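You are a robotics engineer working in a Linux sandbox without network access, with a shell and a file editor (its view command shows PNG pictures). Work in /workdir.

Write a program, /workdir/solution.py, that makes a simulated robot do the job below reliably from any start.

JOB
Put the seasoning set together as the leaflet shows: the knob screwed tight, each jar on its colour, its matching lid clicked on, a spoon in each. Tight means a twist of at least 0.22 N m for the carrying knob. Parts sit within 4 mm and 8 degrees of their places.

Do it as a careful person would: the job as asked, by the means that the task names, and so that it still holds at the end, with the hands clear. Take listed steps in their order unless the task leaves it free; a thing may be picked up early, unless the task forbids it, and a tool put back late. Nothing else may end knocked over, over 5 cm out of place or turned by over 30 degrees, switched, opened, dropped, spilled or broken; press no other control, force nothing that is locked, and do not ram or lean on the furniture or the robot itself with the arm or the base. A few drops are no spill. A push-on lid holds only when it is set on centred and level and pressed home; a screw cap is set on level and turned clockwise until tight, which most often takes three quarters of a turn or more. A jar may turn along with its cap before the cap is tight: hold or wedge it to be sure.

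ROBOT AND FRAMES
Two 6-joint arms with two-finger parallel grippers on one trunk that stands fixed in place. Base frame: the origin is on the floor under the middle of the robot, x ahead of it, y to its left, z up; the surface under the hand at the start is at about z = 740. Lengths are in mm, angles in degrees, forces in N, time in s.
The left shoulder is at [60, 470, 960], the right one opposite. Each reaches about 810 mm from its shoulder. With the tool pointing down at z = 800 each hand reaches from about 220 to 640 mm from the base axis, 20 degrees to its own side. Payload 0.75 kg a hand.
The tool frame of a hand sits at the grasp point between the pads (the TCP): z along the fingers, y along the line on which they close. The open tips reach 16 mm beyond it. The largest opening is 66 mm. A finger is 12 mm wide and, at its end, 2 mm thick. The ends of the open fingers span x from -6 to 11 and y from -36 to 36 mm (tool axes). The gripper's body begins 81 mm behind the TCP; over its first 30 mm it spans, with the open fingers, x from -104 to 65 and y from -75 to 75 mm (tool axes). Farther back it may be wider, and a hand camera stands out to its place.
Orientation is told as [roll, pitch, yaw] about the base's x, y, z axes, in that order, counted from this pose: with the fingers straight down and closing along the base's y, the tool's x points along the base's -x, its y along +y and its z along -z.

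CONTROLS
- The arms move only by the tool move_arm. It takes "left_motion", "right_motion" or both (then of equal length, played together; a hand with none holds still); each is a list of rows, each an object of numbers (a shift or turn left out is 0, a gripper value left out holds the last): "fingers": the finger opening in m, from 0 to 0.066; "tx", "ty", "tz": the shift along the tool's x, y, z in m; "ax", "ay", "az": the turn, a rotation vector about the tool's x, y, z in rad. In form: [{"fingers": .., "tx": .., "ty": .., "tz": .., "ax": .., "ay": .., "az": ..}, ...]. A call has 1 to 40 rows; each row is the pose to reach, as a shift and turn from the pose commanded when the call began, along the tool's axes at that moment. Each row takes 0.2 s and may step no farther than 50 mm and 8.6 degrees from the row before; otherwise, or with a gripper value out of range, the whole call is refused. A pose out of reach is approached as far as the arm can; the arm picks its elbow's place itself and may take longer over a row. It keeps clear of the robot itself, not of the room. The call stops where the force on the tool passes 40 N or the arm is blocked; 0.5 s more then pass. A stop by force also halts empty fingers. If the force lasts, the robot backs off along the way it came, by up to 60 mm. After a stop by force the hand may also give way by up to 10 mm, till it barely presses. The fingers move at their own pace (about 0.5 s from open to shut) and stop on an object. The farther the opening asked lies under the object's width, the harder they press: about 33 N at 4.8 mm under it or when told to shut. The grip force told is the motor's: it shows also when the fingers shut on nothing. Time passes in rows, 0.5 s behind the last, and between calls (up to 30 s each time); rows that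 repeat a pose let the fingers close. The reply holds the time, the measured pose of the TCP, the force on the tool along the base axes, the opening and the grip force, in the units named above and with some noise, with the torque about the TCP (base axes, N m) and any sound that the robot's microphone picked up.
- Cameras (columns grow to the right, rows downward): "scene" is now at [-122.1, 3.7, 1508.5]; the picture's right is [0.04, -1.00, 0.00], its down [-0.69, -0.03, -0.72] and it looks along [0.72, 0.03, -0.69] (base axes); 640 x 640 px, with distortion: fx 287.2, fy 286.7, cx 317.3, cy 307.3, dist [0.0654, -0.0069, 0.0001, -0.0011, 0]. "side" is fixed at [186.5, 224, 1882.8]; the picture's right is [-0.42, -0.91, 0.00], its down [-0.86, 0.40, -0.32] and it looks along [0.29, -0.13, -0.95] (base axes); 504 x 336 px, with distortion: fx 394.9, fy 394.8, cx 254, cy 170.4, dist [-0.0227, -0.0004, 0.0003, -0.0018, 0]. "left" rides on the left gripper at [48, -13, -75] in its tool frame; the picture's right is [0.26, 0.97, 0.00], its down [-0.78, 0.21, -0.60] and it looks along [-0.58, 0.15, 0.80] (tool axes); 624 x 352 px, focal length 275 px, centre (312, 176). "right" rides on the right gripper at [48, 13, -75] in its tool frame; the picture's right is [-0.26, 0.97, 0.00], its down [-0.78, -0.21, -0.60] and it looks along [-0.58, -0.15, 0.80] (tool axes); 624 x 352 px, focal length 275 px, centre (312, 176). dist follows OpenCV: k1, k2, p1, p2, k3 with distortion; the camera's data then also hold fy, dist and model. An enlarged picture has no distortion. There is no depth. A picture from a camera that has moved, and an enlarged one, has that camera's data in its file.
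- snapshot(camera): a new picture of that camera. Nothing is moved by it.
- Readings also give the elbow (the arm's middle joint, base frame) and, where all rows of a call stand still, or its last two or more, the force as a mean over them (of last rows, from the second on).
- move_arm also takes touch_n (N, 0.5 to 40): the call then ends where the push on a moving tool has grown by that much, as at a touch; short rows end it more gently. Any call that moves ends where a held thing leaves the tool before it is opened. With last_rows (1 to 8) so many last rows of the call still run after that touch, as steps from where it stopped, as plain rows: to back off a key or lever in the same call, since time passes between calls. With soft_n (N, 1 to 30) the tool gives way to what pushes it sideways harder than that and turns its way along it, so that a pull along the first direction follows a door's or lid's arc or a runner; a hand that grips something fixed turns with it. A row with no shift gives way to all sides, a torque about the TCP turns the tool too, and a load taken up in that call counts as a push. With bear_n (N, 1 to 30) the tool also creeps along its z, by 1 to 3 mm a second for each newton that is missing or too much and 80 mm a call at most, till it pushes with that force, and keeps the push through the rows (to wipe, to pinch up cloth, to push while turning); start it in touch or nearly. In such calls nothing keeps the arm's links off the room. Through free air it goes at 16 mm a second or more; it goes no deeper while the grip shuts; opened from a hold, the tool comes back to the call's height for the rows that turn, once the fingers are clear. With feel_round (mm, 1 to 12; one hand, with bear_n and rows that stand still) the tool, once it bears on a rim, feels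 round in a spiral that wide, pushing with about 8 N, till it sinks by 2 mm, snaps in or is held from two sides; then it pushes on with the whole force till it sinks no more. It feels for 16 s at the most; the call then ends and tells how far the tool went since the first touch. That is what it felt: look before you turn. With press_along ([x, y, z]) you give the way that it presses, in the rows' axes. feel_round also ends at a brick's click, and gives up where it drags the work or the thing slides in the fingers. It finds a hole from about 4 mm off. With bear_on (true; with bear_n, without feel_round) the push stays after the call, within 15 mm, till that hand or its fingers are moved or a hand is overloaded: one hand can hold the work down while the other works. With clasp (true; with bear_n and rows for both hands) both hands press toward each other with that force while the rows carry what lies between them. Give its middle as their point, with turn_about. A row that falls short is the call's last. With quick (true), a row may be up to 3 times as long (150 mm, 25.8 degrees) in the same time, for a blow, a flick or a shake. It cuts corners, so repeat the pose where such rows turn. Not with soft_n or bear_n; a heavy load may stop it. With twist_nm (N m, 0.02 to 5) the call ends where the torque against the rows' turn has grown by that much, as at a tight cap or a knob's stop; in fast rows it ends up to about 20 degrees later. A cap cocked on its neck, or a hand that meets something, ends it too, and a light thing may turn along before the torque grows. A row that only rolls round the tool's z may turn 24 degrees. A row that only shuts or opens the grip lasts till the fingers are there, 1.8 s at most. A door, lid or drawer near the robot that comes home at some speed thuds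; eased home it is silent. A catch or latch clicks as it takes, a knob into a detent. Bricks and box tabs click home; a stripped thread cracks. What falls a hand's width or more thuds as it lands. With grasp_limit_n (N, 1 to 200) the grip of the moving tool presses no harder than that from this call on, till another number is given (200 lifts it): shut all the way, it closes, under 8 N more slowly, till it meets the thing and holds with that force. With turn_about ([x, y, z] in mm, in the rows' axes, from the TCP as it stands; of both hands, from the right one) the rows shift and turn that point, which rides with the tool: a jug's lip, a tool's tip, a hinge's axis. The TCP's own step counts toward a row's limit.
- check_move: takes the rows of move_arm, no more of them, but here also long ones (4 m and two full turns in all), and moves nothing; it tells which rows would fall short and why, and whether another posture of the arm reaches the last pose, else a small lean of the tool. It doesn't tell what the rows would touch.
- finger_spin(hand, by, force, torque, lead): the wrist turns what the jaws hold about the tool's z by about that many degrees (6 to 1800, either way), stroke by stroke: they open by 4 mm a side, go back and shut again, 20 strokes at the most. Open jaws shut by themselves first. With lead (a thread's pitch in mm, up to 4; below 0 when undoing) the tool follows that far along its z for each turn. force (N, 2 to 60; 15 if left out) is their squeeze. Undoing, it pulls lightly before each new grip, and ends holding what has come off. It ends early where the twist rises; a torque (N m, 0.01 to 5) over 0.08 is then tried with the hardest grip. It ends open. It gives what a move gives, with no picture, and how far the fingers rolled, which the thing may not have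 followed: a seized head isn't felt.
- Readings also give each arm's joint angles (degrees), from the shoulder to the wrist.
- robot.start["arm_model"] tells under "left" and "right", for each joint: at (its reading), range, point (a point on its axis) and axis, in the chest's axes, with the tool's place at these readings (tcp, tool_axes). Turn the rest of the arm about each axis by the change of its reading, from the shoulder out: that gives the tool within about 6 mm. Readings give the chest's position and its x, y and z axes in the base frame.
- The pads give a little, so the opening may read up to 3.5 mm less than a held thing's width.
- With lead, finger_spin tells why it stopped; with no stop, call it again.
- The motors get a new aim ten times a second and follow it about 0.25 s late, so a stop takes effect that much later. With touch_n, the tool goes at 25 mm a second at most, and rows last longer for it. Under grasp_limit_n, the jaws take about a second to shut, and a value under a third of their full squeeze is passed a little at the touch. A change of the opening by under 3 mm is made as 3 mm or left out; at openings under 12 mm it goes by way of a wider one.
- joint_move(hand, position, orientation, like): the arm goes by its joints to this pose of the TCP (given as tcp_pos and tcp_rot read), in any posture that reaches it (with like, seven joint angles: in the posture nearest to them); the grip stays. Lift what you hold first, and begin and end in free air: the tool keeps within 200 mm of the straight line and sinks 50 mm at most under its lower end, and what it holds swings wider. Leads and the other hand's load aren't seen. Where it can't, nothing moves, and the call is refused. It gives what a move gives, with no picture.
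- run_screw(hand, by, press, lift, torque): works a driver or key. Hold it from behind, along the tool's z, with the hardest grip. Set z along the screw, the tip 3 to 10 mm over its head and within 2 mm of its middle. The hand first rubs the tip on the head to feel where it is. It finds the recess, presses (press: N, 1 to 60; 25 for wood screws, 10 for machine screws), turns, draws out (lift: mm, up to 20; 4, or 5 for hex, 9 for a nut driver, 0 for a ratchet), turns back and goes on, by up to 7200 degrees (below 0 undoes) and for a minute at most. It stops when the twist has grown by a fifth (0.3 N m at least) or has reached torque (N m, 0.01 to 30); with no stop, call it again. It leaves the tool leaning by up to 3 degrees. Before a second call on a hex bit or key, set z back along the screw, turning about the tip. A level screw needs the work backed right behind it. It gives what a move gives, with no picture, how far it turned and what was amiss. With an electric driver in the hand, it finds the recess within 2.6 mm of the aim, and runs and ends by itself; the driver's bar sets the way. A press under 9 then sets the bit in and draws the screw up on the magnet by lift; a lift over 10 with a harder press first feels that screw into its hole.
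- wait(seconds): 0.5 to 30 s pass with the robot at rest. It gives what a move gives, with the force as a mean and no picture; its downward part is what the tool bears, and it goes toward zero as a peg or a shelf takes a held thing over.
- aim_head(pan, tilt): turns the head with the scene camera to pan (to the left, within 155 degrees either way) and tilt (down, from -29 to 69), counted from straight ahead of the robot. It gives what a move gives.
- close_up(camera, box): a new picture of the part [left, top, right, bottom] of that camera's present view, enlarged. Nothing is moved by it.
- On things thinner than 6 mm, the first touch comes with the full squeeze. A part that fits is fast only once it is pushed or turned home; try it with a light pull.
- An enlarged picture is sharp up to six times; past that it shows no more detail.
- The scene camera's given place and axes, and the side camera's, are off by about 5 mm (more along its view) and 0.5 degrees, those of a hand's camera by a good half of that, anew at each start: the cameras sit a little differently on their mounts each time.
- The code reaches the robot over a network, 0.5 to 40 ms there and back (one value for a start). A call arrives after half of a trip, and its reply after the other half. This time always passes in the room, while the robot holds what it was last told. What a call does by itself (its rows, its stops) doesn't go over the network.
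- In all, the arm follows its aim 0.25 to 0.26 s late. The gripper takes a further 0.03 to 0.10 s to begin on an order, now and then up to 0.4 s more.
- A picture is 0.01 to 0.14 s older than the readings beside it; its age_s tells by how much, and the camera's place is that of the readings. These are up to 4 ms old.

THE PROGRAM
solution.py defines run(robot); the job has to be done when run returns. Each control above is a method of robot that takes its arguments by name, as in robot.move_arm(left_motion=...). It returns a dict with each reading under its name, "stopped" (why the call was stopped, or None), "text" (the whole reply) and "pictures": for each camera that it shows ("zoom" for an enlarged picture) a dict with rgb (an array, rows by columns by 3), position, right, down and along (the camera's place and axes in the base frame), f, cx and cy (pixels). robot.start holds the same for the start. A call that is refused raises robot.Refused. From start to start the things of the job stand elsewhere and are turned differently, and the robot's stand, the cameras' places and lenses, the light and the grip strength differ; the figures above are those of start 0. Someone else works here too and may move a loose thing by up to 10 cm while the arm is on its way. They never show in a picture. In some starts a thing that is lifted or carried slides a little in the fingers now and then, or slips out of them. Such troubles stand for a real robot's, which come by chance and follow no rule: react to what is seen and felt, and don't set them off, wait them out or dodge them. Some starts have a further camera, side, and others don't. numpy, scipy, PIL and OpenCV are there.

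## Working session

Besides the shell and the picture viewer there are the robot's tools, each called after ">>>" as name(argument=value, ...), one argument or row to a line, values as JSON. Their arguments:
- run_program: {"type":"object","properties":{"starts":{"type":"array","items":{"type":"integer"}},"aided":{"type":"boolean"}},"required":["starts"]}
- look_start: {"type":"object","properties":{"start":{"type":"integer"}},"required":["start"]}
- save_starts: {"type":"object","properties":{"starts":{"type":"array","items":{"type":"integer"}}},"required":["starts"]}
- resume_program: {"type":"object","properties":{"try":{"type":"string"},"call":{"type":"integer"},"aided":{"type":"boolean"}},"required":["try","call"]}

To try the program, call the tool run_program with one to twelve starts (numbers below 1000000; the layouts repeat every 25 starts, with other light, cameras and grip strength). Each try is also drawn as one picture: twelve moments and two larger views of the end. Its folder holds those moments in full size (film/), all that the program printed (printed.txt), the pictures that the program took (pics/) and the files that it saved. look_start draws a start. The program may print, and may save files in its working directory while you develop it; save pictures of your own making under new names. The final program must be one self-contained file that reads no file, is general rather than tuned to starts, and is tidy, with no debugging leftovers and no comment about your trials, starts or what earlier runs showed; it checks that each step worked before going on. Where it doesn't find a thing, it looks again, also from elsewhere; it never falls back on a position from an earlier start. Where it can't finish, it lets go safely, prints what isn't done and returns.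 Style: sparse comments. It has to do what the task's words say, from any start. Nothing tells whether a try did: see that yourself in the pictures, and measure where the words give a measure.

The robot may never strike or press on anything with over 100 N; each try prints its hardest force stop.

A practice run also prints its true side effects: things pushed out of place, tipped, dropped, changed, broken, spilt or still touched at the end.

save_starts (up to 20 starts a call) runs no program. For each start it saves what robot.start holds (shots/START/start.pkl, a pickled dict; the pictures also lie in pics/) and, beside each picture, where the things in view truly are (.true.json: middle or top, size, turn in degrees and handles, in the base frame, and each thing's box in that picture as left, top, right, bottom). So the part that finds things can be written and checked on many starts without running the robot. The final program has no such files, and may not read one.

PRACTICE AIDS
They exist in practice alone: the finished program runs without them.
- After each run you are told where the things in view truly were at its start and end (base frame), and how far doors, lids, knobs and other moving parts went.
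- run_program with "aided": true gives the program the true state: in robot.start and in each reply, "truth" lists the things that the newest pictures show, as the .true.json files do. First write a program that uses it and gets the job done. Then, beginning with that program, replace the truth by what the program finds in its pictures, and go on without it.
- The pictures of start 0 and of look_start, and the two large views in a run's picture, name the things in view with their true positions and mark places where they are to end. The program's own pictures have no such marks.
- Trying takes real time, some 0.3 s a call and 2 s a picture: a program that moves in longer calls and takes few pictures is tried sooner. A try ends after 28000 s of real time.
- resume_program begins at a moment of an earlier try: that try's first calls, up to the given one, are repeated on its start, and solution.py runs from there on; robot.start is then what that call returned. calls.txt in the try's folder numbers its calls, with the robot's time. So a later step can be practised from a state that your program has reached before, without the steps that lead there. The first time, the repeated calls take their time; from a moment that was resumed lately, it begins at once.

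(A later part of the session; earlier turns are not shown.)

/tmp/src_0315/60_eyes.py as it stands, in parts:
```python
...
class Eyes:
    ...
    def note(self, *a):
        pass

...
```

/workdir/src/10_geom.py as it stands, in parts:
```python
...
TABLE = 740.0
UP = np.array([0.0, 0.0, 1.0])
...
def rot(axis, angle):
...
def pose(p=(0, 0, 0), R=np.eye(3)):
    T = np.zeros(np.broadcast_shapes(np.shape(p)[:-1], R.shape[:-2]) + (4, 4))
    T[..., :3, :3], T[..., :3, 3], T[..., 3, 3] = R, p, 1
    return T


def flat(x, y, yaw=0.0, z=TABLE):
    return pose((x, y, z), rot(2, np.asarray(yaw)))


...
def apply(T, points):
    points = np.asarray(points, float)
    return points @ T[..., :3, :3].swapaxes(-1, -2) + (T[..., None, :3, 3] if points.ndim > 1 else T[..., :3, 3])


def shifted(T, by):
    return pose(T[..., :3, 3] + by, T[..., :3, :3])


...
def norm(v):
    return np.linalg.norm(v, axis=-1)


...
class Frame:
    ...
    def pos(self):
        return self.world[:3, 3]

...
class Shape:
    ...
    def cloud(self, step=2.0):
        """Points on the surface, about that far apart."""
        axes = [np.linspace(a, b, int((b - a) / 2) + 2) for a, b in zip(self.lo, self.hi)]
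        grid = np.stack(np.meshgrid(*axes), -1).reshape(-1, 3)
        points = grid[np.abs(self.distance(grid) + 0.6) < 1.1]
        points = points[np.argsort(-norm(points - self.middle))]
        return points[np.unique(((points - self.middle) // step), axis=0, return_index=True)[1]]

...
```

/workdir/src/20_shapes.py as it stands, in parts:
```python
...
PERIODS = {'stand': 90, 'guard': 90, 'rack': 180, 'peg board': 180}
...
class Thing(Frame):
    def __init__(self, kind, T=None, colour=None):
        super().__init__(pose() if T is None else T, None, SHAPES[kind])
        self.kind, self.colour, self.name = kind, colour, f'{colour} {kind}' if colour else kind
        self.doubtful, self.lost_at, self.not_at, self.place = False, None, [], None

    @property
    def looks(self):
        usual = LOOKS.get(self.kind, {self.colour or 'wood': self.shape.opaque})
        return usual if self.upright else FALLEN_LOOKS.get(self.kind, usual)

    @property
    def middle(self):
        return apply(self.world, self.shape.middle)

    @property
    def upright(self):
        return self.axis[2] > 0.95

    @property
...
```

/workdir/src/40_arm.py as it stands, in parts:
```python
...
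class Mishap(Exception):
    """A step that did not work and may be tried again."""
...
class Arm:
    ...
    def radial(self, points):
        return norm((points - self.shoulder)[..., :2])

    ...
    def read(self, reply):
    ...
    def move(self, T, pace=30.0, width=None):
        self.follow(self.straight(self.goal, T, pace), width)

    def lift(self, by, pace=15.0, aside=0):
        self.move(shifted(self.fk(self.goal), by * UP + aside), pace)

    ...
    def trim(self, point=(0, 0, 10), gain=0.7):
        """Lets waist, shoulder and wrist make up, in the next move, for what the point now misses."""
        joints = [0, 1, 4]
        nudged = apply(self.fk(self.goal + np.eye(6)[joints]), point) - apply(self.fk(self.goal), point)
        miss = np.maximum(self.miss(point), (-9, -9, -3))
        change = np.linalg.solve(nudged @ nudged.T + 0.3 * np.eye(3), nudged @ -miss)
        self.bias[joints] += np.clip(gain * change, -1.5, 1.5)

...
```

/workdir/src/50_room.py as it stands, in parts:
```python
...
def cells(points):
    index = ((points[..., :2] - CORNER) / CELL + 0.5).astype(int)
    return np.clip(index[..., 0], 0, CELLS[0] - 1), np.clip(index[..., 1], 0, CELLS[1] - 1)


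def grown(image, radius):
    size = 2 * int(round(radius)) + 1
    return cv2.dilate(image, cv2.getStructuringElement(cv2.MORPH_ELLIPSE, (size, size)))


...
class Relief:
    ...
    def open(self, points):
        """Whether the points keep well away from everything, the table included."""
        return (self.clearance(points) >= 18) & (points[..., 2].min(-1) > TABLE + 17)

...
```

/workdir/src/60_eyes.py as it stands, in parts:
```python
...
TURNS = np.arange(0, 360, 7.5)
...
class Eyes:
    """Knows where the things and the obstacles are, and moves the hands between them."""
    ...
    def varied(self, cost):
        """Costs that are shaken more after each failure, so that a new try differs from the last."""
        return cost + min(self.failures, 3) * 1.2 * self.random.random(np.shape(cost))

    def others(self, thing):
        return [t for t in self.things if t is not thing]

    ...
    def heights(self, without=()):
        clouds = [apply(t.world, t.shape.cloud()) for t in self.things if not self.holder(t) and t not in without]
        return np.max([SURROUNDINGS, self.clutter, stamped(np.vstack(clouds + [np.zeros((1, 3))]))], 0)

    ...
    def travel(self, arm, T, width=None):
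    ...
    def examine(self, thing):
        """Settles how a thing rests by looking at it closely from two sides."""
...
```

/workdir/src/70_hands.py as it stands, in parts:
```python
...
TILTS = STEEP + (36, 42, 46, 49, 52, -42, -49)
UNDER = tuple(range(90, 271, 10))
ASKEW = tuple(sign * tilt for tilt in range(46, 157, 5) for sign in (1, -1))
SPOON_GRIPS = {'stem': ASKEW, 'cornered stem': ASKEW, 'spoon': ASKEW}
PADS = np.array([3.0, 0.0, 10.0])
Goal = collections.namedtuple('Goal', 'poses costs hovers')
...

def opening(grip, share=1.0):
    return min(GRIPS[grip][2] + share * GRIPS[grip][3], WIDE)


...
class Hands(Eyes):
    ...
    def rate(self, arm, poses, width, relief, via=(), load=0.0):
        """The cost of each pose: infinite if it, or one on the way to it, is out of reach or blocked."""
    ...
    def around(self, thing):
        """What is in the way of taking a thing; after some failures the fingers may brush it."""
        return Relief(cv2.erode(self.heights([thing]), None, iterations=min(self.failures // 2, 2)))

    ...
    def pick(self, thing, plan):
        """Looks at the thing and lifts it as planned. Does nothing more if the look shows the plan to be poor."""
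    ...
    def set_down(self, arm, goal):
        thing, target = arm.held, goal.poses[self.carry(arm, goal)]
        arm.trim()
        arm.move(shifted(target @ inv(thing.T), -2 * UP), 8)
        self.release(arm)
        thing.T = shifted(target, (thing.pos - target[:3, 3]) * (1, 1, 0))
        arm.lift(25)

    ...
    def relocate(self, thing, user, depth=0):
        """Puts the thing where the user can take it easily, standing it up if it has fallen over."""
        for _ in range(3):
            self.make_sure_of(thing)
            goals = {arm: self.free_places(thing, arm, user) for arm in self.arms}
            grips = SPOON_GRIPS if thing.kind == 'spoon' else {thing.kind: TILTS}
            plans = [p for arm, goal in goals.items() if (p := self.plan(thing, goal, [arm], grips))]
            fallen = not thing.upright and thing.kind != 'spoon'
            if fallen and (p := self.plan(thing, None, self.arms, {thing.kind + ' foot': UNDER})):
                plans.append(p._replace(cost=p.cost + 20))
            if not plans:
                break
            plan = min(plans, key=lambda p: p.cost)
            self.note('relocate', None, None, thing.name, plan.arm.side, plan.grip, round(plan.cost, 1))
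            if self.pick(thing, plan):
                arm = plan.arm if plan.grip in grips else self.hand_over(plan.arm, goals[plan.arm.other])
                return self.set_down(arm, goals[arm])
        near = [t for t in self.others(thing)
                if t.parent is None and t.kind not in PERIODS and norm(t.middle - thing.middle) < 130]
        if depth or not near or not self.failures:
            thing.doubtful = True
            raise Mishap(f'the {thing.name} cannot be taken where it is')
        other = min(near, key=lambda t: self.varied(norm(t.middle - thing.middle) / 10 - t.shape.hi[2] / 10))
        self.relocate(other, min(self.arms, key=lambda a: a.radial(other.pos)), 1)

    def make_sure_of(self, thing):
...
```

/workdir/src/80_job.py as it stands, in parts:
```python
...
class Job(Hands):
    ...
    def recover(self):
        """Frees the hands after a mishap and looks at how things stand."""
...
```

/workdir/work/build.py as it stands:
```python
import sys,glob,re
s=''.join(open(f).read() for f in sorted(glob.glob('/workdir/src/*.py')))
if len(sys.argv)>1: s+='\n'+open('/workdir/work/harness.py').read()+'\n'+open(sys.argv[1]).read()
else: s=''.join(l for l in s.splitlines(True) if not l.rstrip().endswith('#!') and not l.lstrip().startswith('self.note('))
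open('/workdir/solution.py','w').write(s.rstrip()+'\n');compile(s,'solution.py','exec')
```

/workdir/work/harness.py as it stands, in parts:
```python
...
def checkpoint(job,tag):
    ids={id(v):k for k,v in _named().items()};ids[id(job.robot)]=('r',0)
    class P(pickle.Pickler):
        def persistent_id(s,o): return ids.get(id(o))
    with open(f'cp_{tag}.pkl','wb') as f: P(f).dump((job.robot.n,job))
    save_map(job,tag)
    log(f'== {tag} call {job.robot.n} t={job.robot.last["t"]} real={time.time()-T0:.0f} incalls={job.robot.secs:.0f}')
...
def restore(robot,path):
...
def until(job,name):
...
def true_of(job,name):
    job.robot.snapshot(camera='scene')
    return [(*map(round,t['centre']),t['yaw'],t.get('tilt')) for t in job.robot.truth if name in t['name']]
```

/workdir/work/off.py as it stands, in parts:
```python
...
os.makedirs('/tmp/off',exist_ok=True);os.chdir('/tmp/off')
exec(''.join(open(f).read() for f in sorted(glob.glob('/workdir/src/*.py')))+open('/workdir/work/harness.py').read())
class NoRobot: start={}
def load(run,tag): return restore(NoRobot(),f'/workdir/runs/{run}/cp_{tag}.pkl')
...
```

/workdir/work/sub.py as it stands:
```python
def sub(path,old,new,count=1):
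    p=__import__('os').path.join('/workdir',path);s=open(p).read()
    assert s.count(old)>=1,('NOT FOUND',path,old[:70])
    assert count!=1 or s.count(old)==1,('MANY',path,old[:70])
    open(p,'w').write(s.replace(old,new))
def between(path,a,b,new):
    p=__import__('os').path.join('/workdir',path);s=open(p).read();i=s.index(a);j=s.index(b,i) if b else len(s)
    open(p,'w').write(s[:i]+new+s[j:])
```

```bash
cd /workdir && cat > /tmp/ed54.py <<'EOF'
import sys
sys.path.insert(0,'/workdir/work')
from sub import *
S='/workdir/src/'
sub(S+'70_hands.py',"""        near = [t for t in self.others(thing)
                if t.parent is None and t.kind not in PERIODS and norm(t.middle - thing.middle) < 130]
        if depth or not near or not self.failures:
            thing.doubtful = True
            raise Mishap(f'the {thing.name} cannot be taken where it is')
        other = min(near, key=lambda t: self.varied(norm(t.middle - thing.middle) / 10 - t.shape.hi[2] / 10))
        self.relocate(other, min(self.arms, key=lambda a: a.radial(other.pos)), 1)
""","""        if depth or not self.failures:
            thing.doubtful = True
            raise Mishap(f'the {thing.name} cannot be taken where it is')
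        self.free_up(thing)

    def grip_cost(self, thing, without=()):
        \"\"\"How hard it would be for any hand to take the thing, were those others not there.\"\"\"
        grips = {thing.kind + ' foot': UNDER} if thing.fallen else ANY_GRIPS.get(thing.kind, {thing.kind: TILTS})
        things, self.things = self.things, [t for t in self.things if t not in without]
        plan = self.plan(thing, None, self.arms, grips)
        self.things = things
        return plan.cost if plan else np.inf

    def free_up(self, thing):
        \"\"\"Makes room to grip a thing: moves a part next to it away if that helps, else nudges it.\"\"\"
        near = [t for t in self.others(thing)
                if t.parent is None and t.kind not in PERIODS and norm(t.middle - thing.middle) < 130]
        if not near or self.failures % 4 == 0 or self.grip_cost(thing, near) > 30:
            return self.nudge(thing)
        other = min(near, key=lambda t: self.varied(norm(t.middle - thing.middle) / 10 - t.shape.hi[2] / 10))
        self.relocate(other, min(self.arms, key=lambda a: a.radial(other.pos)), 1)

    def nudge(self, thing, by=40):
        \"\"\"Pushes a thing slowly with shut fingers to where it can be gripped.\"\"\"
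        last, middle, points = thing.T, thing.middle, apply(thing.grounded, thing.shape.cloud())
        room, before, after = self.room([thing]), self.around(None), self.around(thing)
        R = (rot(2, TURNS[::4]) @ rot(1, 180 - np.arange(-45.0, 46, 15)[:, None])).reshape(-1, 3, 3)
        top, pushes = points[:, 2].max(), []
        for way in rot(2, TURNS[::4]) @ (1, 0, 0):
            thing.T = shifted(last, by * way)
            gain = self.grip_cost(thing) if room[cells(points + by * way)].min() > 3 else np.inf
            thing.T = last
            for arm, (level, gap) in itertools.product(self.arms, (((2 * TABLE + top) / 3, 10), (top - 6, 5))):
                behind = ((points[points[:, 2] > level] - middle) @ way).min() - gap
                starts = pose(np.r_[(middle + behind * way)[:2], level] - R @ (3, 0, 16), R)
                ends = shifted(starts, (by + gap) * way)
                cost = self.rate(arm, starts, 0, before, [shifted(starts, 50 * UP)]) + self.rate(arm, ends, 0, after)
                pushes.append((self.varied(gain + cost.min() - gap), arm, starts[cost.argmin()], by * way, gap * way))
        cost, arm, start, shift, gap = min(pushes, key=lambda push: push[0])
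        self.note('nudge', None, None, thing.name, round(cost, 1), arm.side, start[:3, 2:].T.round(2).tolist(), shift, gap)
        thing.doubtful = True
        if not np.isfinite(cost):
            raise Mishap(f'the {thing.name} can be neither taken nor pushed')
        self.park(arm.other)
        self.travel(arm, shifted(start, 50 * UP), 0)
        for height in (12, 0):
            arm.trim()
            arm.move(shifted(start, height * UP), 8)
        arm.move(shifted(start, shift + gap), 2)
        thing.T = shifted(last, shift)
        arm.lift(50, aside=-gap)
""")
sub(S+'70_hands.py',"""            grips = SPOON_GRIPS if thing.kind == 'spoon' else {thing.kind: TILTS}
""","""            grips = ANY_GRIPS.get(thing.kind, {thing.kind: TILTS})
""")
sub(S+'70_hands.py',"""            fallen = not thing.upright and thing.kind != 'spoon'
            if fallen and (p""","""            if thing.fallen and (p""")
sub(S+'70_hands.py',"""SPOON_GRIPS = {'stem': ASKEW, 'cornered stem': ASKEW, 'spoon': ASKEW}
""","""SPOON_GRIPS = {'stem': ASKEW, 'cornered stem': ASKEW, 'spoon': ASKEW}
""")
s=open(S+'70_hands.py').read()
s=s.replace("ANY_GRIPS.get(thing.kind, {thing.kind: TILTS})","usual_grips(thing)")
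s=s.replace('''def opening(grip, share=1.0):''','''def usual_grips(thing):
    return SPOON_GRIPS if thing.kind == 'spoon' else {thing.kind: TILTS}


def opening(grip, share=1.0):''')
open(S+'70_hands.py','w').write(s)
sub(S+'20_shapes.py',"""    @property
    def grounded(self):""","""    @property
    def fallen(self):
        return not self.upright and self.kind != 'spoon'

    @property
    def grounded(self):""")
EOF
python3 /tmp/ed54.py; head -14 runs/049_start81/calls.txt; cat > /tmp/a11.py <<'EOF'
exec(open('/workdir/work/off.py').read())
job=load('049_start81','rec2');job.failures=1
j=job.parts['green jar'];print(j.middle,j.axis,job.grip_cost(j))
class Stop(Exception):pass
def park(*a): raise Stop
job.park=park;Eyes.note=lambda s,*a:print(a)
t=time.time()
try: job.nudge(j)
except Stop: pass
print(time.time()-t)
EOF
python3 /tmp/a11.py
```

```text
1 1.1 s joint_move
2 4.5 s move_arm
3 5.2 s joint_move
4 9.2 s move_arm
5 10.2 s aim_head
6 10.3 s snapshot
7 10.3 s close_up
8 10.3 s close_up
9 10.3 s close_up
10 10.4 s close_up
11 10.4 s close_up
12 10.4 s close_up
13 10.4 s close_up
14 10.5 s close_up
[ 210.17 -290.89  762.98] [ 0.07 -1.    0.01] inf
('nudge', None, None, 'green jar', np.float64(inf), 'left', [[-0.71, 0.0, -0.71], [185.31, -290.89, 766.57]], array([40.,  0.,  0.]), array([10.,  0.,  0.]))Traceback (most recent call last):
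  File "/tmp/a11.py", line 8, in <module>
    try: job.nudge(j)
         ~~~~~~~~~^^^
  File "<string>", line 1806, in nudge
Mishap: the green jar can be neither taken nor pushed
```

```bash
cd /workdir && cat > /tmp/a11.py <<'EOF'
exec(open('/workdir/work/off.py').read())
job=load('049_start81','rec2');job.failures=1
thing=job.parts['green jar'];self=job;by=40
last, middle, points = thing.T, thing.middle, apply(thing.grounded, thing.shape.cloud())
room, before, after = self.room([thing]), self.around(None), self.around(thing)
R = (rot(2, TURNS[::4]) @ rot(1, 180 - np.arange(-45.0, 46, 15)[:, None])).reshape(-1, 3, 3)
top = points[:, 2].max();print(top,points[:,2].min(),[(t.name,t.pos.round()) for t in job.things if norm(t.pos-middle)<200])
for way in rot(2, TURNS[::4]) @ (1, 0, 0):
    thing.T = shifted(last, by * way)
    gain = self.grip_cost(thing);r=room[cells(points + by * way)].min()
    thing.T = last;out=[]
    for arm, (level, gap) in itertools.product([job.right], (((2 * TABLE + top) / 3, 10), (top - 6, 5))):
        behind = ((points[points[:, 2] > level] - middle) @ way).min() - gap
        starts = pose(np.r_[(middle + behind * way)[:2], level] - R @ (3, 0, 16), R)
        ends = shifted(starts, (by + gap) * way)
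        out.append((round(behind),self.rate(arm, starts, 0, before, [shifted(starts, 50 * UP)]).min().round(1),self.rate(arm, ends, 0, after).min().round(1)))
    print(way.round(1),round(gain,1),r,out)
EOF
python3 /tmp/a11.py
```

```text
792.1289526227622 740.0 [('yellow lid', array([ 389., -355.,  741.])), ('green lid', array([ 307., -265.,  740.])), ('green jar', array([ 208., -256.,  763.]))]
[1. 0. 0.] 12.3 0.0 [(-38, np.float64(inf), np.float64(0.2)), (-21, np.float64(40.0), np.float64(0.0))]
[0.9 0.5 0. ] 7.4 0.0 [(-45, np.float64(inf), np.float64(0.4)), (-29, np.float64(inf), np.float64(0.0))]
[0.5 0.9 0. ] 5.4 0.0 [(-51, np.float64(inf), np.float64(0.4)), (-40, np.float64(12.0), np.float64(0.2))]
[0. 1. 0.] inf 0.0 [(-46, np.float64(5.3), np.float64(0.4)), (-41, np.float64(7.6), np.float64(0.3))]
[-0.5  0.9  0. ] inf 0.0 [(-51, np.float64(5.0), np.float64(0.4)), (-41, np.float64(5.0), np.float64(0.3))]
[-0.9  0.5  0. ] inf 0.0 [(-48, np.float64(2.0), np.float64(0.9)), (-33, np.float64(5.0), np.float64(0.8))]
[-1.  0.  0.] inf 0.0 [(-37, np.float64(5.0), np.float64(2.0)), (-22, np.float64(5.0), np.float64(40.0))]
[-0.9 -0.5  0. ] inf 0.0 [(-49, np.float64(1.2), np.float64(0.4)), (-33, np.float64(2.0), np.float64(0.8))]
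[-0.5 -0.9  0. ] inf 0.0 [(-54, np.float64(5.0), np.float64(0.4)), (-42, np.float64(5.0), np.float64(0.3))]
[-0. -1.  0.] inf 0.0 [(-47, np.float64(5.0), np.float64(0.4)), (-41, np.float64(12.2), np.float64(0.3))]
[ 0.5 -0.9  0. ] 5.4 0.0 [(-53, np.float64(inf), np.float64(0.4)), (-43, np.float64(40.0), np.float64(0.3))]
[ 0.9 -0.5  0. ] 2.8 0.0 [(-51, np.float64(inf), np.float64(0.4)), (-36, np.float64(inf), np.float64(0.0))]
```

```bash
cd /workdir && cat > /tmp/ed55.py <<'EOF'
import sys
sys.path.insert(0,'/workdir/work')
from sub import *
S='/workdir/src/'
sub(S+'70_hands.py',"""        room, before, after = self.room([thing]), self.around(None), self.around(thing)
""","""        before, after, brink = self.around(None), self.around(thing), grown(1 - self.surface, 10)
""")
sub(S+'70_hands.py',"""            thing.T = shifted(last, by * way)
            gain = self.grip_cost(thing) if room[cells(points + by * way)].min() > 3 else np.inf
            thing.T = last
""","""            thing.T = shifted(last, by * way)
            blocked = after.heights[cells(points + by * way)].any() or brink[cells(thing.middle)]
            gain = np.inf if blocked else self.grip_cost(thing)
            thing.T = last
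""")
EOF
python3 /tmp/ed55.py; cat > /tmp/a11.py <<'EOF'
exec(open('/workdir/work/off.py').read())
job=load('049_start81','rec2');job.failures=1
j=job.parts['green jar'];print(j.middle,j.axis,job.grip_cost(j))
class Stop(Exception):pass
def park(*a): raise Stop
job.park=park;Eyes.note=lambda s,*a:print(a)
t=time.time()
try: job.nudge(j)
except Stop: pass
print(time.time()-t)
EOF
python3 /tmp/a11.py; sed -n '455,464p' runs/049_start81/calls.txt
cat > work/e20.py <<'EOF'
def experiment(robot):
    job=restore(robot,'/workdir/runs/049_start81/cp_rec1.pkl');job.recover();until(job,'blue jar')
EOF
python3 work/build.py work/e20.py
```

```text
[ 210.17 -290.89  762.98] [ 0.07 -1.    0.01] inf
('nudge', None, None, 'green jar', np.float64(48.4), 'right', [[-0.43, -0.25, -0.87], [197.92, -285.6, 798.49]], array([40.,  0.,  0.]), array([5., 0., 0.]))
0.4161086082458496
455 733.7 s move_arm
456 735.1 s move_arm
457 735.8 s move_arm
458 737.0 s move_arm
459 737.0 s snapshot
460 739.1 s move_arm
461 739.8 s joint_move
462 744.8 s move_arm
463 746.3 s move_arm
464 746.3 s close_up
```

>>> resume_program(
  try="049_start81",
  call=461,
  aided=true,
)

```text
start 81: the program ran to its end; ended at 814 s after 45 calls; force stops 0; side effects: none; picture: runs/050_start81/film.png
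truly, at the start (base frame, mm): seasoning stand base middle [386.0, 18.0, 815.0], turned -99.0 degrees; short spacer middle [302.0, 465.0, 751.0], turned -164.0 degrees; jar guard middle [434.0, 224.0, 754.0], turned -92.0 degrees; long spacer middle [262.0, -26.0, 775.0], turned -119.0 degrees; red spoon jar middle [563.0, -55.0, 775.0], turned -53.0 degrees; stopper spoon middle [618.0, 374.0, 756.0], turned 32.0 degrees; yellow spoon jar middle [359.0, -125.0, 775.0], turned -168.0 degrees; stopper spoon middle [400.0, 481.0, 755.0], turned -115.0 degrees; green spoon jar middle [210.0, -210.0, 775.0], turned -173.0 degrees; stopper spoon middle [578.0, 267.0, 756.0], turned -161.0 degrees; blue spoon jar middle [422.0, -259.0, 775.0], turned -114.0 degrees; stopper spoon middle [489.0, 466.0, 756.0], turned 81.0 degrees; carrying knob middle [510.0, -130.0, 756.0], turned 150.0 degrees; red jar lid middle [307.0, -264.0, 747.0], turned -65.0 degrees; yellow jar lid middle [394.0, -354.0, 747.0], turned -2.0 degrees; green jar lid middle [295.0, -383.0, 747.0], turned -95.0 degrees
truly, at the end (base frame, mm): seasoning stand base middle [372.0, -108.0, 815.0], turned -136.0 degrees; jar guard middle [373.0, -108.0, 794.0], turned 134.0 degrees; long spacer middle [372.0, -109.0, 843.0], turned 170.0 degrees; red spoon jar middle [373.0, -48.0, 788.0], turned -129.0 degrees; stopper spoon middle [618.0, 374.0, 756.0], turned 32.0 degrees; yellow spoon jar middle [311.0, -107.0, 788.0], turned 176.0 degrees; stopper spoon middle [400.0, 481.0, 755.0], turned -115.0 degrees; green spoon jar middle [371.0, -170.0, 788.0], turned 70.0 degrees; stopper spoon middle [578.0, 267.0, 756.0], turned -161.0 degrees; blue spoon jar middle [422.0, -259.0, 775.0], turned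 -114.0 degrees; stopper spoon middle [489.0, 466.0, 756.0], turned 81.0 degrees; carrying knob middle [372.0, -108.0, 894.0], turned 59.0 degrees; red jar lid middle [307.0, -264.0, 747.0], turned -65.0 degrees; yellow jar lid middle [394.0, -354.0, 747.0], turned -2.0 degrees; green jar lid middle [295.0, -383.0, 747.0], turned -95.0 degrees; blue jar lid middle [527.0, -260.0, 747.0], turned 97.0 degrees
  [461]
```

```bash
cd /workdir && cat runs/050_start81/log.txt | cut -c1-200; cat runs/050_start81/printed.txt
```

```text
** recover
== rec1 call 461 t=747.8 real=37 incalls=0
   true stand [ 373. -107. -136.] est [ 369.9 -108. ]
[464] hold green jar 0.69 [ 0.6 -0.3 -0.3 -0.3  0.4 -0. ] [0.87 0.69]
[477] fetch green jar ('right', 0.9, array([-0.17,  0.  , -0.98]))
[479] sight green jar 0.7 [-0.1  0.8 -0.9]
[481] sight green jar 0.71 [ 0.  -0.1  0.2]
[484] gripped green jar 50.6 [-0.9  0.2  0.2]
[486] hold green jar 0.73 [ 0.9  0.1  0.5 -0.1 -0.1 -0. ] [0.92 0.73]
[488] hold green jar 0.74 [ 0.2  0.   0.1  0.1 -0.1  0. ] [0.92 0.73]
[488] watch 0.83 0.83 11
[491] measure green jar 0.23 0.59 0.59 0.73 0.69 0.72 [ 1.1  0.8 -1.7 -0.2 -0.   0.7]
[491] measure green jar 0.43 0.75 0.59 0.72 0.66 0.91 0.53 [ 1.1  0.8 -1.7 -0.2 -0.   0.7]
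[492] stage 16 [ 0.6 -0.3  0.8]
[493] stage 10 [0.2 0.5 0.7]
[495] measure green jar 0.13 0.69 0.63 0.71 0.8 0.74 [-1.1  0.7 -0.4  0.1  0.2  0.2]
[495] measure green jar 0.4 0.7 0.61 0.77 0.68 0.9 0.61 [-1.1  0.7 -0.4  0.1  0.2  0.2]
[496] stage 5 [-0.1  0.4 -0.6]
[497] in [2.2 2.9 5.9]
[498] work [3.8 3.5 5.7]
[499] work [1.1 4.6 5.4]
[500] work [4.  1.2 1.1]
[501] down 9 [1.  1.9 1. ]
[502] down -2 [1.4 1.6 3.4]
[506] inspect green jar 0.48 0.74 0.36 0.57 0.73 0.74 0.9 0.9 [ 0.1  1.7 -1.   0.5 -0.3 -0. ]
== green_jar call 506 t=814.2 real=156 incalls=114
  [461] 
```

```bash
cd /workdir && cat > work/e20.py <<'EOF'
def experiment(robot):
    job=restore(robot,'/workdir/runs/046_start81/cp_rec5.pkl');print(true_of(job,'green spoon jar'));job.recover();until(job,'blue jar')
EOF
python3 work/build.py work/e20.py; grep -n "817.0" runs/046_start81/calls.txt
```

```text
537:537 817.0 s joint_move
```

>>> resume_program(
  try="046_start81",
  call=537,
  aided=true,
)

```text
start 81: the program ran to its end; ended at 992 s after 109 calls; force stops 0; side effects: none; picture: runs/051_start81/film.png
truly, at the start (base frame, mm): seasoning stand base middle [386.0, 18.0, 815.0], turned -99.0 degrees; short spacer middle [302.0, 465.0, 751.0], turned -164.0 degrees; jar guard middle [434.0, 224.0, 754.0], turned -92.0 degrees; long spacer middle [262.0, -26.0, 775.0], turned -119.0 degrees; red spoon jar middle [563.0, -55.0, 775.0], turned -53.0 degrees; stopper spoon middle [618.0, 374.0, 756.0], turned 32.0 degrees; yellow spoon jar middle [359.0, -125.0, 775.0], turned -168.0 degrees; stopper spoon middle [400.0, 481.0, 755.0], turned -115.0 degrees; green spoon jar middle [210.0, -210.0, 775.0], turned -173.0 degrees; stopper spoon middle [578.0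, 267.0, 756.0], turned -161.0 degrees; blue spoon jar middle [422.0, -259.0, 775.0], turned -114.0 degrees; stopper spoon middle [489.0, 466.0, 756.0], turned 81.0 degrees; carrying knob middle [510.0, -130.0, 756.0], turned 150.0 degrees; red jar lid middle [307.0, -264.0, 747.0], turned -65.0 degrees; yellow jar lid middle [394.0, -354.0, 747.0], turned -2.0 degrees; green jar lid middle [295.0, -383.0, 747.0], turned -95.0 degrees
truly, at the end (base frame, mm): seasoning stand base middle [373.0, -107.0, 815.0], turned -136.0 degrees; jar guard middle [374.0, -107.0, 794.0], turned 134.0 degrees; long spacer middle [373.0, -108.0, 843.0], turned 170.0 degrees; red spoon jar middle [373.0, -48.0, 788.0], turned -129.0 degrees; stopper spoon middle [618.0, 374.0, 756.0], turned 32.0 degrees; yellow spoon jar middle [312.0, -106.0, 788.0], turned 176.0 degrees; stopper spoon middle [400.0, 481.0, 755.0], turned -115.0 degrees; green spoon jar middle [372.0, -168.0, 788.0], turned 113.0 degrees; stopper spoon middle [578.0, 267.0, 756.0], turned -161.0 degrees; blue spoon jar middle [422.0, -259.0, 775.0], turned -114.0 degrees; stopper spoon middle [489.0, 466.0, 756.0], turned 81.0 degrees; carrying knob middle [373.0, -107.0, 894.0], turned 60.0 degrees; red jar lid middle [307.0, -264.0, 747.0], turned -65.0 degrees; yellow jar lid middle [394.0, -354.0, 747.0], turned -2.0 degrees; green jar lid middle [295.0, -383.0, 747.0], turned -95.0 degrees; blue jar lid middle [527.0, -260.0, 747.0], turned 97.0 degrees
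[(212, -210, 775, -173.0, 0)]
  [540] [564] STOP stopped in row 4 (right hand): the held thing left the tool; the commanded pose is now the
Trouble with green jar: the right arm did not get through: stopped in row 4 (right hand): the held thing left the tool; the commanded pose is now the measured one.
  [565]
```

```bash
cd /workdir && cat > work/e20.py <<'EOF'
def experiment(robot):
    job=restore(robot,'/workdir/runs/046_start81/cp_yellow_jar.pkl');until(job,'blue jar')
EOF
python3 work/build.py work/e20.py
```

```text
(no output)
```

>>> resume_program(
  try="046_start81",
  call=449,
  aided=true,
)

```text
start 81: the program ran to its end; ended at 774 s after 29 calls; force stops 0; side effects: none; picture: runs/052_start81/film.png
truly, at the start (base frame, mm): seasoning stand base middle [386.0, 18.0, 815.0], turned -99.0 degrees; short spacer middle [302.0, 465.0, 751.0], turned -164.0 degrees; jar guard middle [434.0, 224.0, 754.0], turned -92.0 degrees; long spacer middle [262.0, -26.0, 775.0], turned -119.0 degrees; red spoon jar middle [563.0, -55.0, 775.0], turned -53.0 degrees; stopper spoon middle [618.0, 374.0, 756.0], turned 32.0 degrees; yellow spoon jar middle [359.0, -125.0, 775.0], turned -168.0 degrees; stopper spoon middle [400.0, 481.0, 755.0], turned -115.0 degrees; green spoon jar middle [210.0, -210.0, 775.0], turned -173.0 degrees; stopper spoon middle [578.0, 267.0, 756.0], turned -161.0 degrees; blue spoon jar middle [422.0, -259.0, 775.0], turned -114.0 degrees; stopper spoon middle [489.0, 466.0, 756.0], turned 81.0 degrees; carrying knob middle [510.0, -130.0, 756.0], turned 150.0 degrees; red jar lid middle [307.0, -264.0, 747.0], turned -65.0 degrees; yellow jar lid middle [394.0, -354.0, 747.0], turned -2.0 degrees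; green jar lid middle [295.0, -383.0, 747.0], turned -95.0 degrees
truly, at the end (base frame, mm): seasoning stand base middle [373.0, -107.0, 815.0], turned -136.0 degrees; jar guard middle [374.0, -108.0, 794.0], turned 134.0 degrees; long spacer middle [373.0, -108.0, 843.0], turned 170.0 degrees; red spoon jar middle [373.0, -48.0, 788.0], turned -129.0 degrees; stopper spoon middle [618.0, 374.0, 756.0], turned 32.0 degrees; yellow spoon jar middle [312.0, -107.0, 788.0], turned 176.0 degrees; stopper spoon middle [400.0, 481.0, 755.0], turned -115.0 degrees; green spoon jar middle [372.0, -169.0, 788.0], turned 53.0 degrees; stopper spoon middle [578.0, 267.0, 756.0], turned -161.0 degrees; blue spoon jar middle [422.0, -259.0, 775.0], turned -114.0 degrees; stopper spoon middle [489.0, 466.0, 756.0], turned 81.0 degrees; carrying knob middle [373.0, -107.0, 894.0], turned 60.0 degrees; red jar lid middle [307.0, -264.0, 747.0], turned -65.0 degrees; yellow jar lid middle [394.0, -354.0, 747.0], turned -2.0 degrees; green jar lid middle [295.0, -383.0, 747.0], turned -95.0 degrees; blue jar lid middle [527.0, -260.0, 747.0], turned 97.0 degrees
```

```bash
cd /workdir && cat runs/052_start81/log.txt | cut -c1-200 | head -70
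```

```text
   true stand [ 373. -107. -136.] est [ 369.9 -108. ]
[449] fetch green jar ('right', 3.7, array([-0.34,  0.  , -0.94]))
[452] sight green jar 0.7 [-1.9 -2.  -0.5]
[454] sight green jar 0.7 [-0.  -0.2  0.1]
[457] gripped green jar 50.9 [-0.2 -0.7 -0.3]
[459] hold green jar 0.69 [ 0.3  0.3  0.5  0.2 -0.   0. ] [0.87 0.7 ]
[462] hold green jar 0.69 [ 0.1  0.1 -0.2  0.  -0.1  0. ] [0.86 0.67]
[462] watch 0.83 0.83 12
[465] measure green jar 0.22 0.45 0.85 0.77 0.61 0.6 0.68 [ 0.3  0.8 -1.4 -0.2 -0.2  0.4]
[465] measure green jar 0.46 0.79 0.53 0.68 0.73 0.93 0.57 [ 0.3  0.8 -1.4 -0.2 -0.2  0.4]
[466] stage 16 [ 0.1 -0.3  0.5]
[467] stage 10 [ 0.1 -0.1  0.2]
[469] measure green jar 0.23 0.49 0.8 0.73 0.55 0.67 [-1.1  0.3 -0.7 -0.1 -0.  -0.1]
[469] measure green jar 0.45 0.76 0.49 0.69 0.73 0.91 0.54 [-1.1  0.3 -0.7 -0.1 -0.  -0.1]
[470] stage 5 [ 0.6 -0.6 -0.1]
[471] in [2.3 3.6 5.5]
[472] work [3.3 1.7 1.1]
[473] down 9 [1.4 1.2 1.6]
[474] down -2 [2.2 1.7 2.9]
[478] inspect green jar 0.57 0.75 0.83 0.82 0.76 0.91 0.74 0.74 [ 2.7  0.2 -1.1 -0.4 -4.6  0. ]
== green_jar call 478 t=773.6 real=52 incalls=49
```

```bash
cd /workdir && cat > work/e21.py <<'EOF'
def lay(job,name,spot,yaw):
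    thing=job.parts[name];arm=job.right
    poses=pose((*spot,TABLE+26),rot(2,np.array([yaw,yaw+180.])))@pose(R=rot(1,90))@pose((0,0,-35))
    poses=(poses[:,None]@flat(0,0,TURNS,0)).reshape(-1,4,4)
    goal=Goal(poses,np.zeros(len(poses)),shifted(poses,25*UP))
    plan=job.plan(thing,goal,[arm],{'jar':TILTS});print(name,plan and plan.cost)
    job.pick(thing,plan);job.set_down(arm,goal);return thing
def shove(job,thing,cost):
    job.grip_cost=lambda t,w=():cost(t.middle);old=job.surface;job.surface=np.ones_like(old)
    job.nudge(thing);del job.grip_cost;job.surface=old
    print('pushed to',thing.middle.round(),true_of(job,thing.colour+' spoon jar'))
def experiment(robot):
    job=restore(robot,'/workdir/runs/046_start81/cp_yellow_jar.pkl');job.failures=0
    t=lay(job,'blue jar',(252,40),90);print(true_of(job,'blue spoon jar'))
    shove(job,t,lambda m:m[0])
    t=job.parts['green jar'];job.relocate(t,job.right)
    t=lay(job,'green jar',(590,-130),122);print(true_of(job,'green spoon jar'))
    for _ in range(2):
        shove(job,t,lambda m:-job.right.radial(m));job.examine(t)
    checkpoint(job,'staged')
    until(job,'red lid')
EOF
python3 work/build.py work/e21.py
```

```text
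(no output)
```

>>> resume_program(
  try="046_start81",
  call=449,
  aided=true,
)

```text
start 81: the program ran to its end; ended at 720 s after 0 calls; force stops 0; side effects: none; picture: runs/053_start81/film.png
truly, at the start (base frame, mm): seasoning stand base middle [386.0, 18.0, 815.0], turned -99.0 degrees; short spacer middle [302.0, 465.0, 751.0], turned -164.0 degrees; jar guard middle [434.0, 224.0, 754.0], turned -92.0 degrees; long spacer middle [262.0, -26.0, 775.0], turned -119.0 degrees; red spoon jar middle [563.0, -55.0, 775.0], turned -53.0 degrees; stopper spoon middle [618.0, 374.0, 756.0], turned 32.0 degrees; yellow spoon jar middle [359.0, -125.0, 775.0], turned -168.0 degrees; stopper spoon middle [400.0, 481.0, 755.0], turned -115.0 degrees; green spoon jar middle [210.0, -210.0, 775.0], turned -173.0 degrees; stopper spoon middle [578.0, 267.0, 756.0], turned -161.0 degrees; blue spoon jar middle [422.0, -259.0, 775.0], turned -114.0 degrees; stopper spoon middle [489.0, 466.0, 756.0], turned 81.0 degrees; carrying knob middle [510.0, -130.0, 756.0], turned 150.0 degrees; red jar lid middle [307.0, -264.0, 747.0], turned -65.0 degrees; yellow jar lid middle [394.0, -354.0, 747.0], turned -2.0 degrees; green jar lid middle [295.0, -383.0, 747.0], turned -95.0 degrees
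truly, at the end (base frame, mm): seasoning stand base middle [373.0, -107.0, 815.0], turned -136.0 degrees; jar guard middle [374.0, -108.0, 794.0], turned 134.0 degrees; long spacer middle [373.0, -108.0, 843.0], turned 170.0 degrees; red spoon jar middle [373.0, -48.0, 788.0], turned -129.0 degrees; stopper spoon middle [618.0, 374.0, 756.0], turned 32.0 degrees; yellow spoon jar middle [312.0, -107.0, 788.0], turned 176.0 degrees; stopper spoon middle [400.0, 481.0, 755.0], turned -115.0 degrees; green spoon jar middle [210.0, -210.0, 775.0], turned -173.0 degrees; stopper spoon middle [578.0, 267.0, 756.0], turned -161.0 degrees; blue spoon jar middle [422.0, -259.0, 775.0], turned -114.0 degrees; stopper spoon middle [489.0, 466.0, 756.0], turned 81.0 degrees; carrying knob middle [373.0, -107.0, 894.0], turned 60.0 degrees; red jar lid middle [307.0, -264.0, 747.0], turned -65.0 degrees; yellow jar lid middle [394.0, -354.0, 747.0], turned -2.0 degrees; green jar lid middle [295.0, -383.0, 747.0], turned -95.0 degrees; blue jar lid middle [527.0, -260.0, 747.0], turned 97.0 degrees
blue jar None
pick:1617 <lay:2492 <experiment:2499 <run:2448 TypeError('cannot unpack non-iterable NoneType object')
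```

```bash
cd /workdir && grep -v "stage\|measure\|hold\|sight\|inspect\|down" runs/053_start81/log.txt | cut -c1-200 | head -90
```

```text
grep: runs/053_start81/log.txt: No such file or directory
```

```bash
cd /workdir && ls src work | head -100 && wc -l src/* && cat work/e12.py && cat work/e21.py
```

```text
src:
10_geom.py
20_shapes.py
30_vision.py
35_search.py
40_arm.py
50_room.py
60_eyes.py
70_hands.py
80_job.py

work:
arm_err.pkl
arm_err.py
build.py
c_guard.png
c_jar.png
c_knob.png
c_lid.png
c_long.png
c_short.png
c_stand.png
cal_finger.py
cal_obj.py
calib.py
carve.py
det.py
det2.py
dev.py
e1.py
e10.py
e11.py
e12.py
e13.py
e14.py
e15.py
e16.py
e17.py
e18.py
e19.py
e2.py
e20.py
e21.py
e3.py
e4.py
e5.py
e6.py
e7.py
e8.py
e9.py
fall.py
fall2.py
far.py
gm.py
harness.py
lib.py
lint.py
m0.png
m1.png
m2.png
mont.py
mount.pkl
mv.py
off.py
seen.py
sol_a.py
sp.py
sub.py
sv.py
t.png
t1.png
things_0.pkl
things_1.pkl
things_10.pkl
things_11.pkl
things_12.pkl
things_13.pkl
things_14.pkl
things_2.pkl
things_3.pkl
things_4.pkl
things_5.pkl
things_6.pkl
things_7.pkl
things_8.pkl
things_9.pkl
tile.py
x_lib.py
   208 src/10_geom.py
   137 src/20_shapes.py
   279 src/30_vision.py
   130 src/35_search.py
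   264 src/40_arm.py
    93 src/50_room.py
   304 src/60_eyes.py
   427 src/70_hands.py
   522 src/80_job.py
  2364 total
def experiment(robot):
    job=Job(Counted(robot));done=job.assemble();job.withdraw();print('done' if done else [n for n,_ in job.steps()],f'real {time.time()-T0:.0f}')
def lay(job,name,spot,yaw):
    thing=job.parts[name];arm=job.right
    poses=pose((*spot,TABLE+26),rot(2,np.array([yaw,yaw+180.])))@pose(R=rot(1,90))@pose((0,0,-35))
    poses=(poses[:,None]@flat(0,0,TURNS,0)).reshape(-1,4,4)
    goal=Goal(poses,np.zeros(len(poses)),shifted(poses,25*UP))
    plan=job.plan(thing,goal,[arm],{'jar':TILTS});print(name,plan and plan.cost)
    job.pick(thing,plan);job.set_down(arm,goal);return thing
def shove(job,thing,cost):
    job.grip_cost=lambda t,w=():cost(t.middle);old=job.surface;job.surface=np.ones_like(old)
    job.nudge(thing);del job.grip_cost;job.surface=old
    print('pushed to',thing.middle.round(),true_of(job,thing.colour+' spoon jar'))
def experiment(robot):
    job=restore(robot,'/workdir/runs/046_start81/cp_yellow_jar.pkl');job.failures=0
    t=lay(job,'blue jar',(252,40),90);print(true_of(job,'blue spoon jar'))
    shove(job,t,lambda m:m[0])
    t=job.parts['green jar'];job.relocate(t,job.right)
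    t=lay(job,'green jar',(590,-130),122);print(true_of(job,'green spoon jar'))
    for _ in range(2):
        shove(job,t,lambda m:-job.right.radial(m));job.examine(t)
    checkpoint(job,'staged')
    until(job,'red lid')
```

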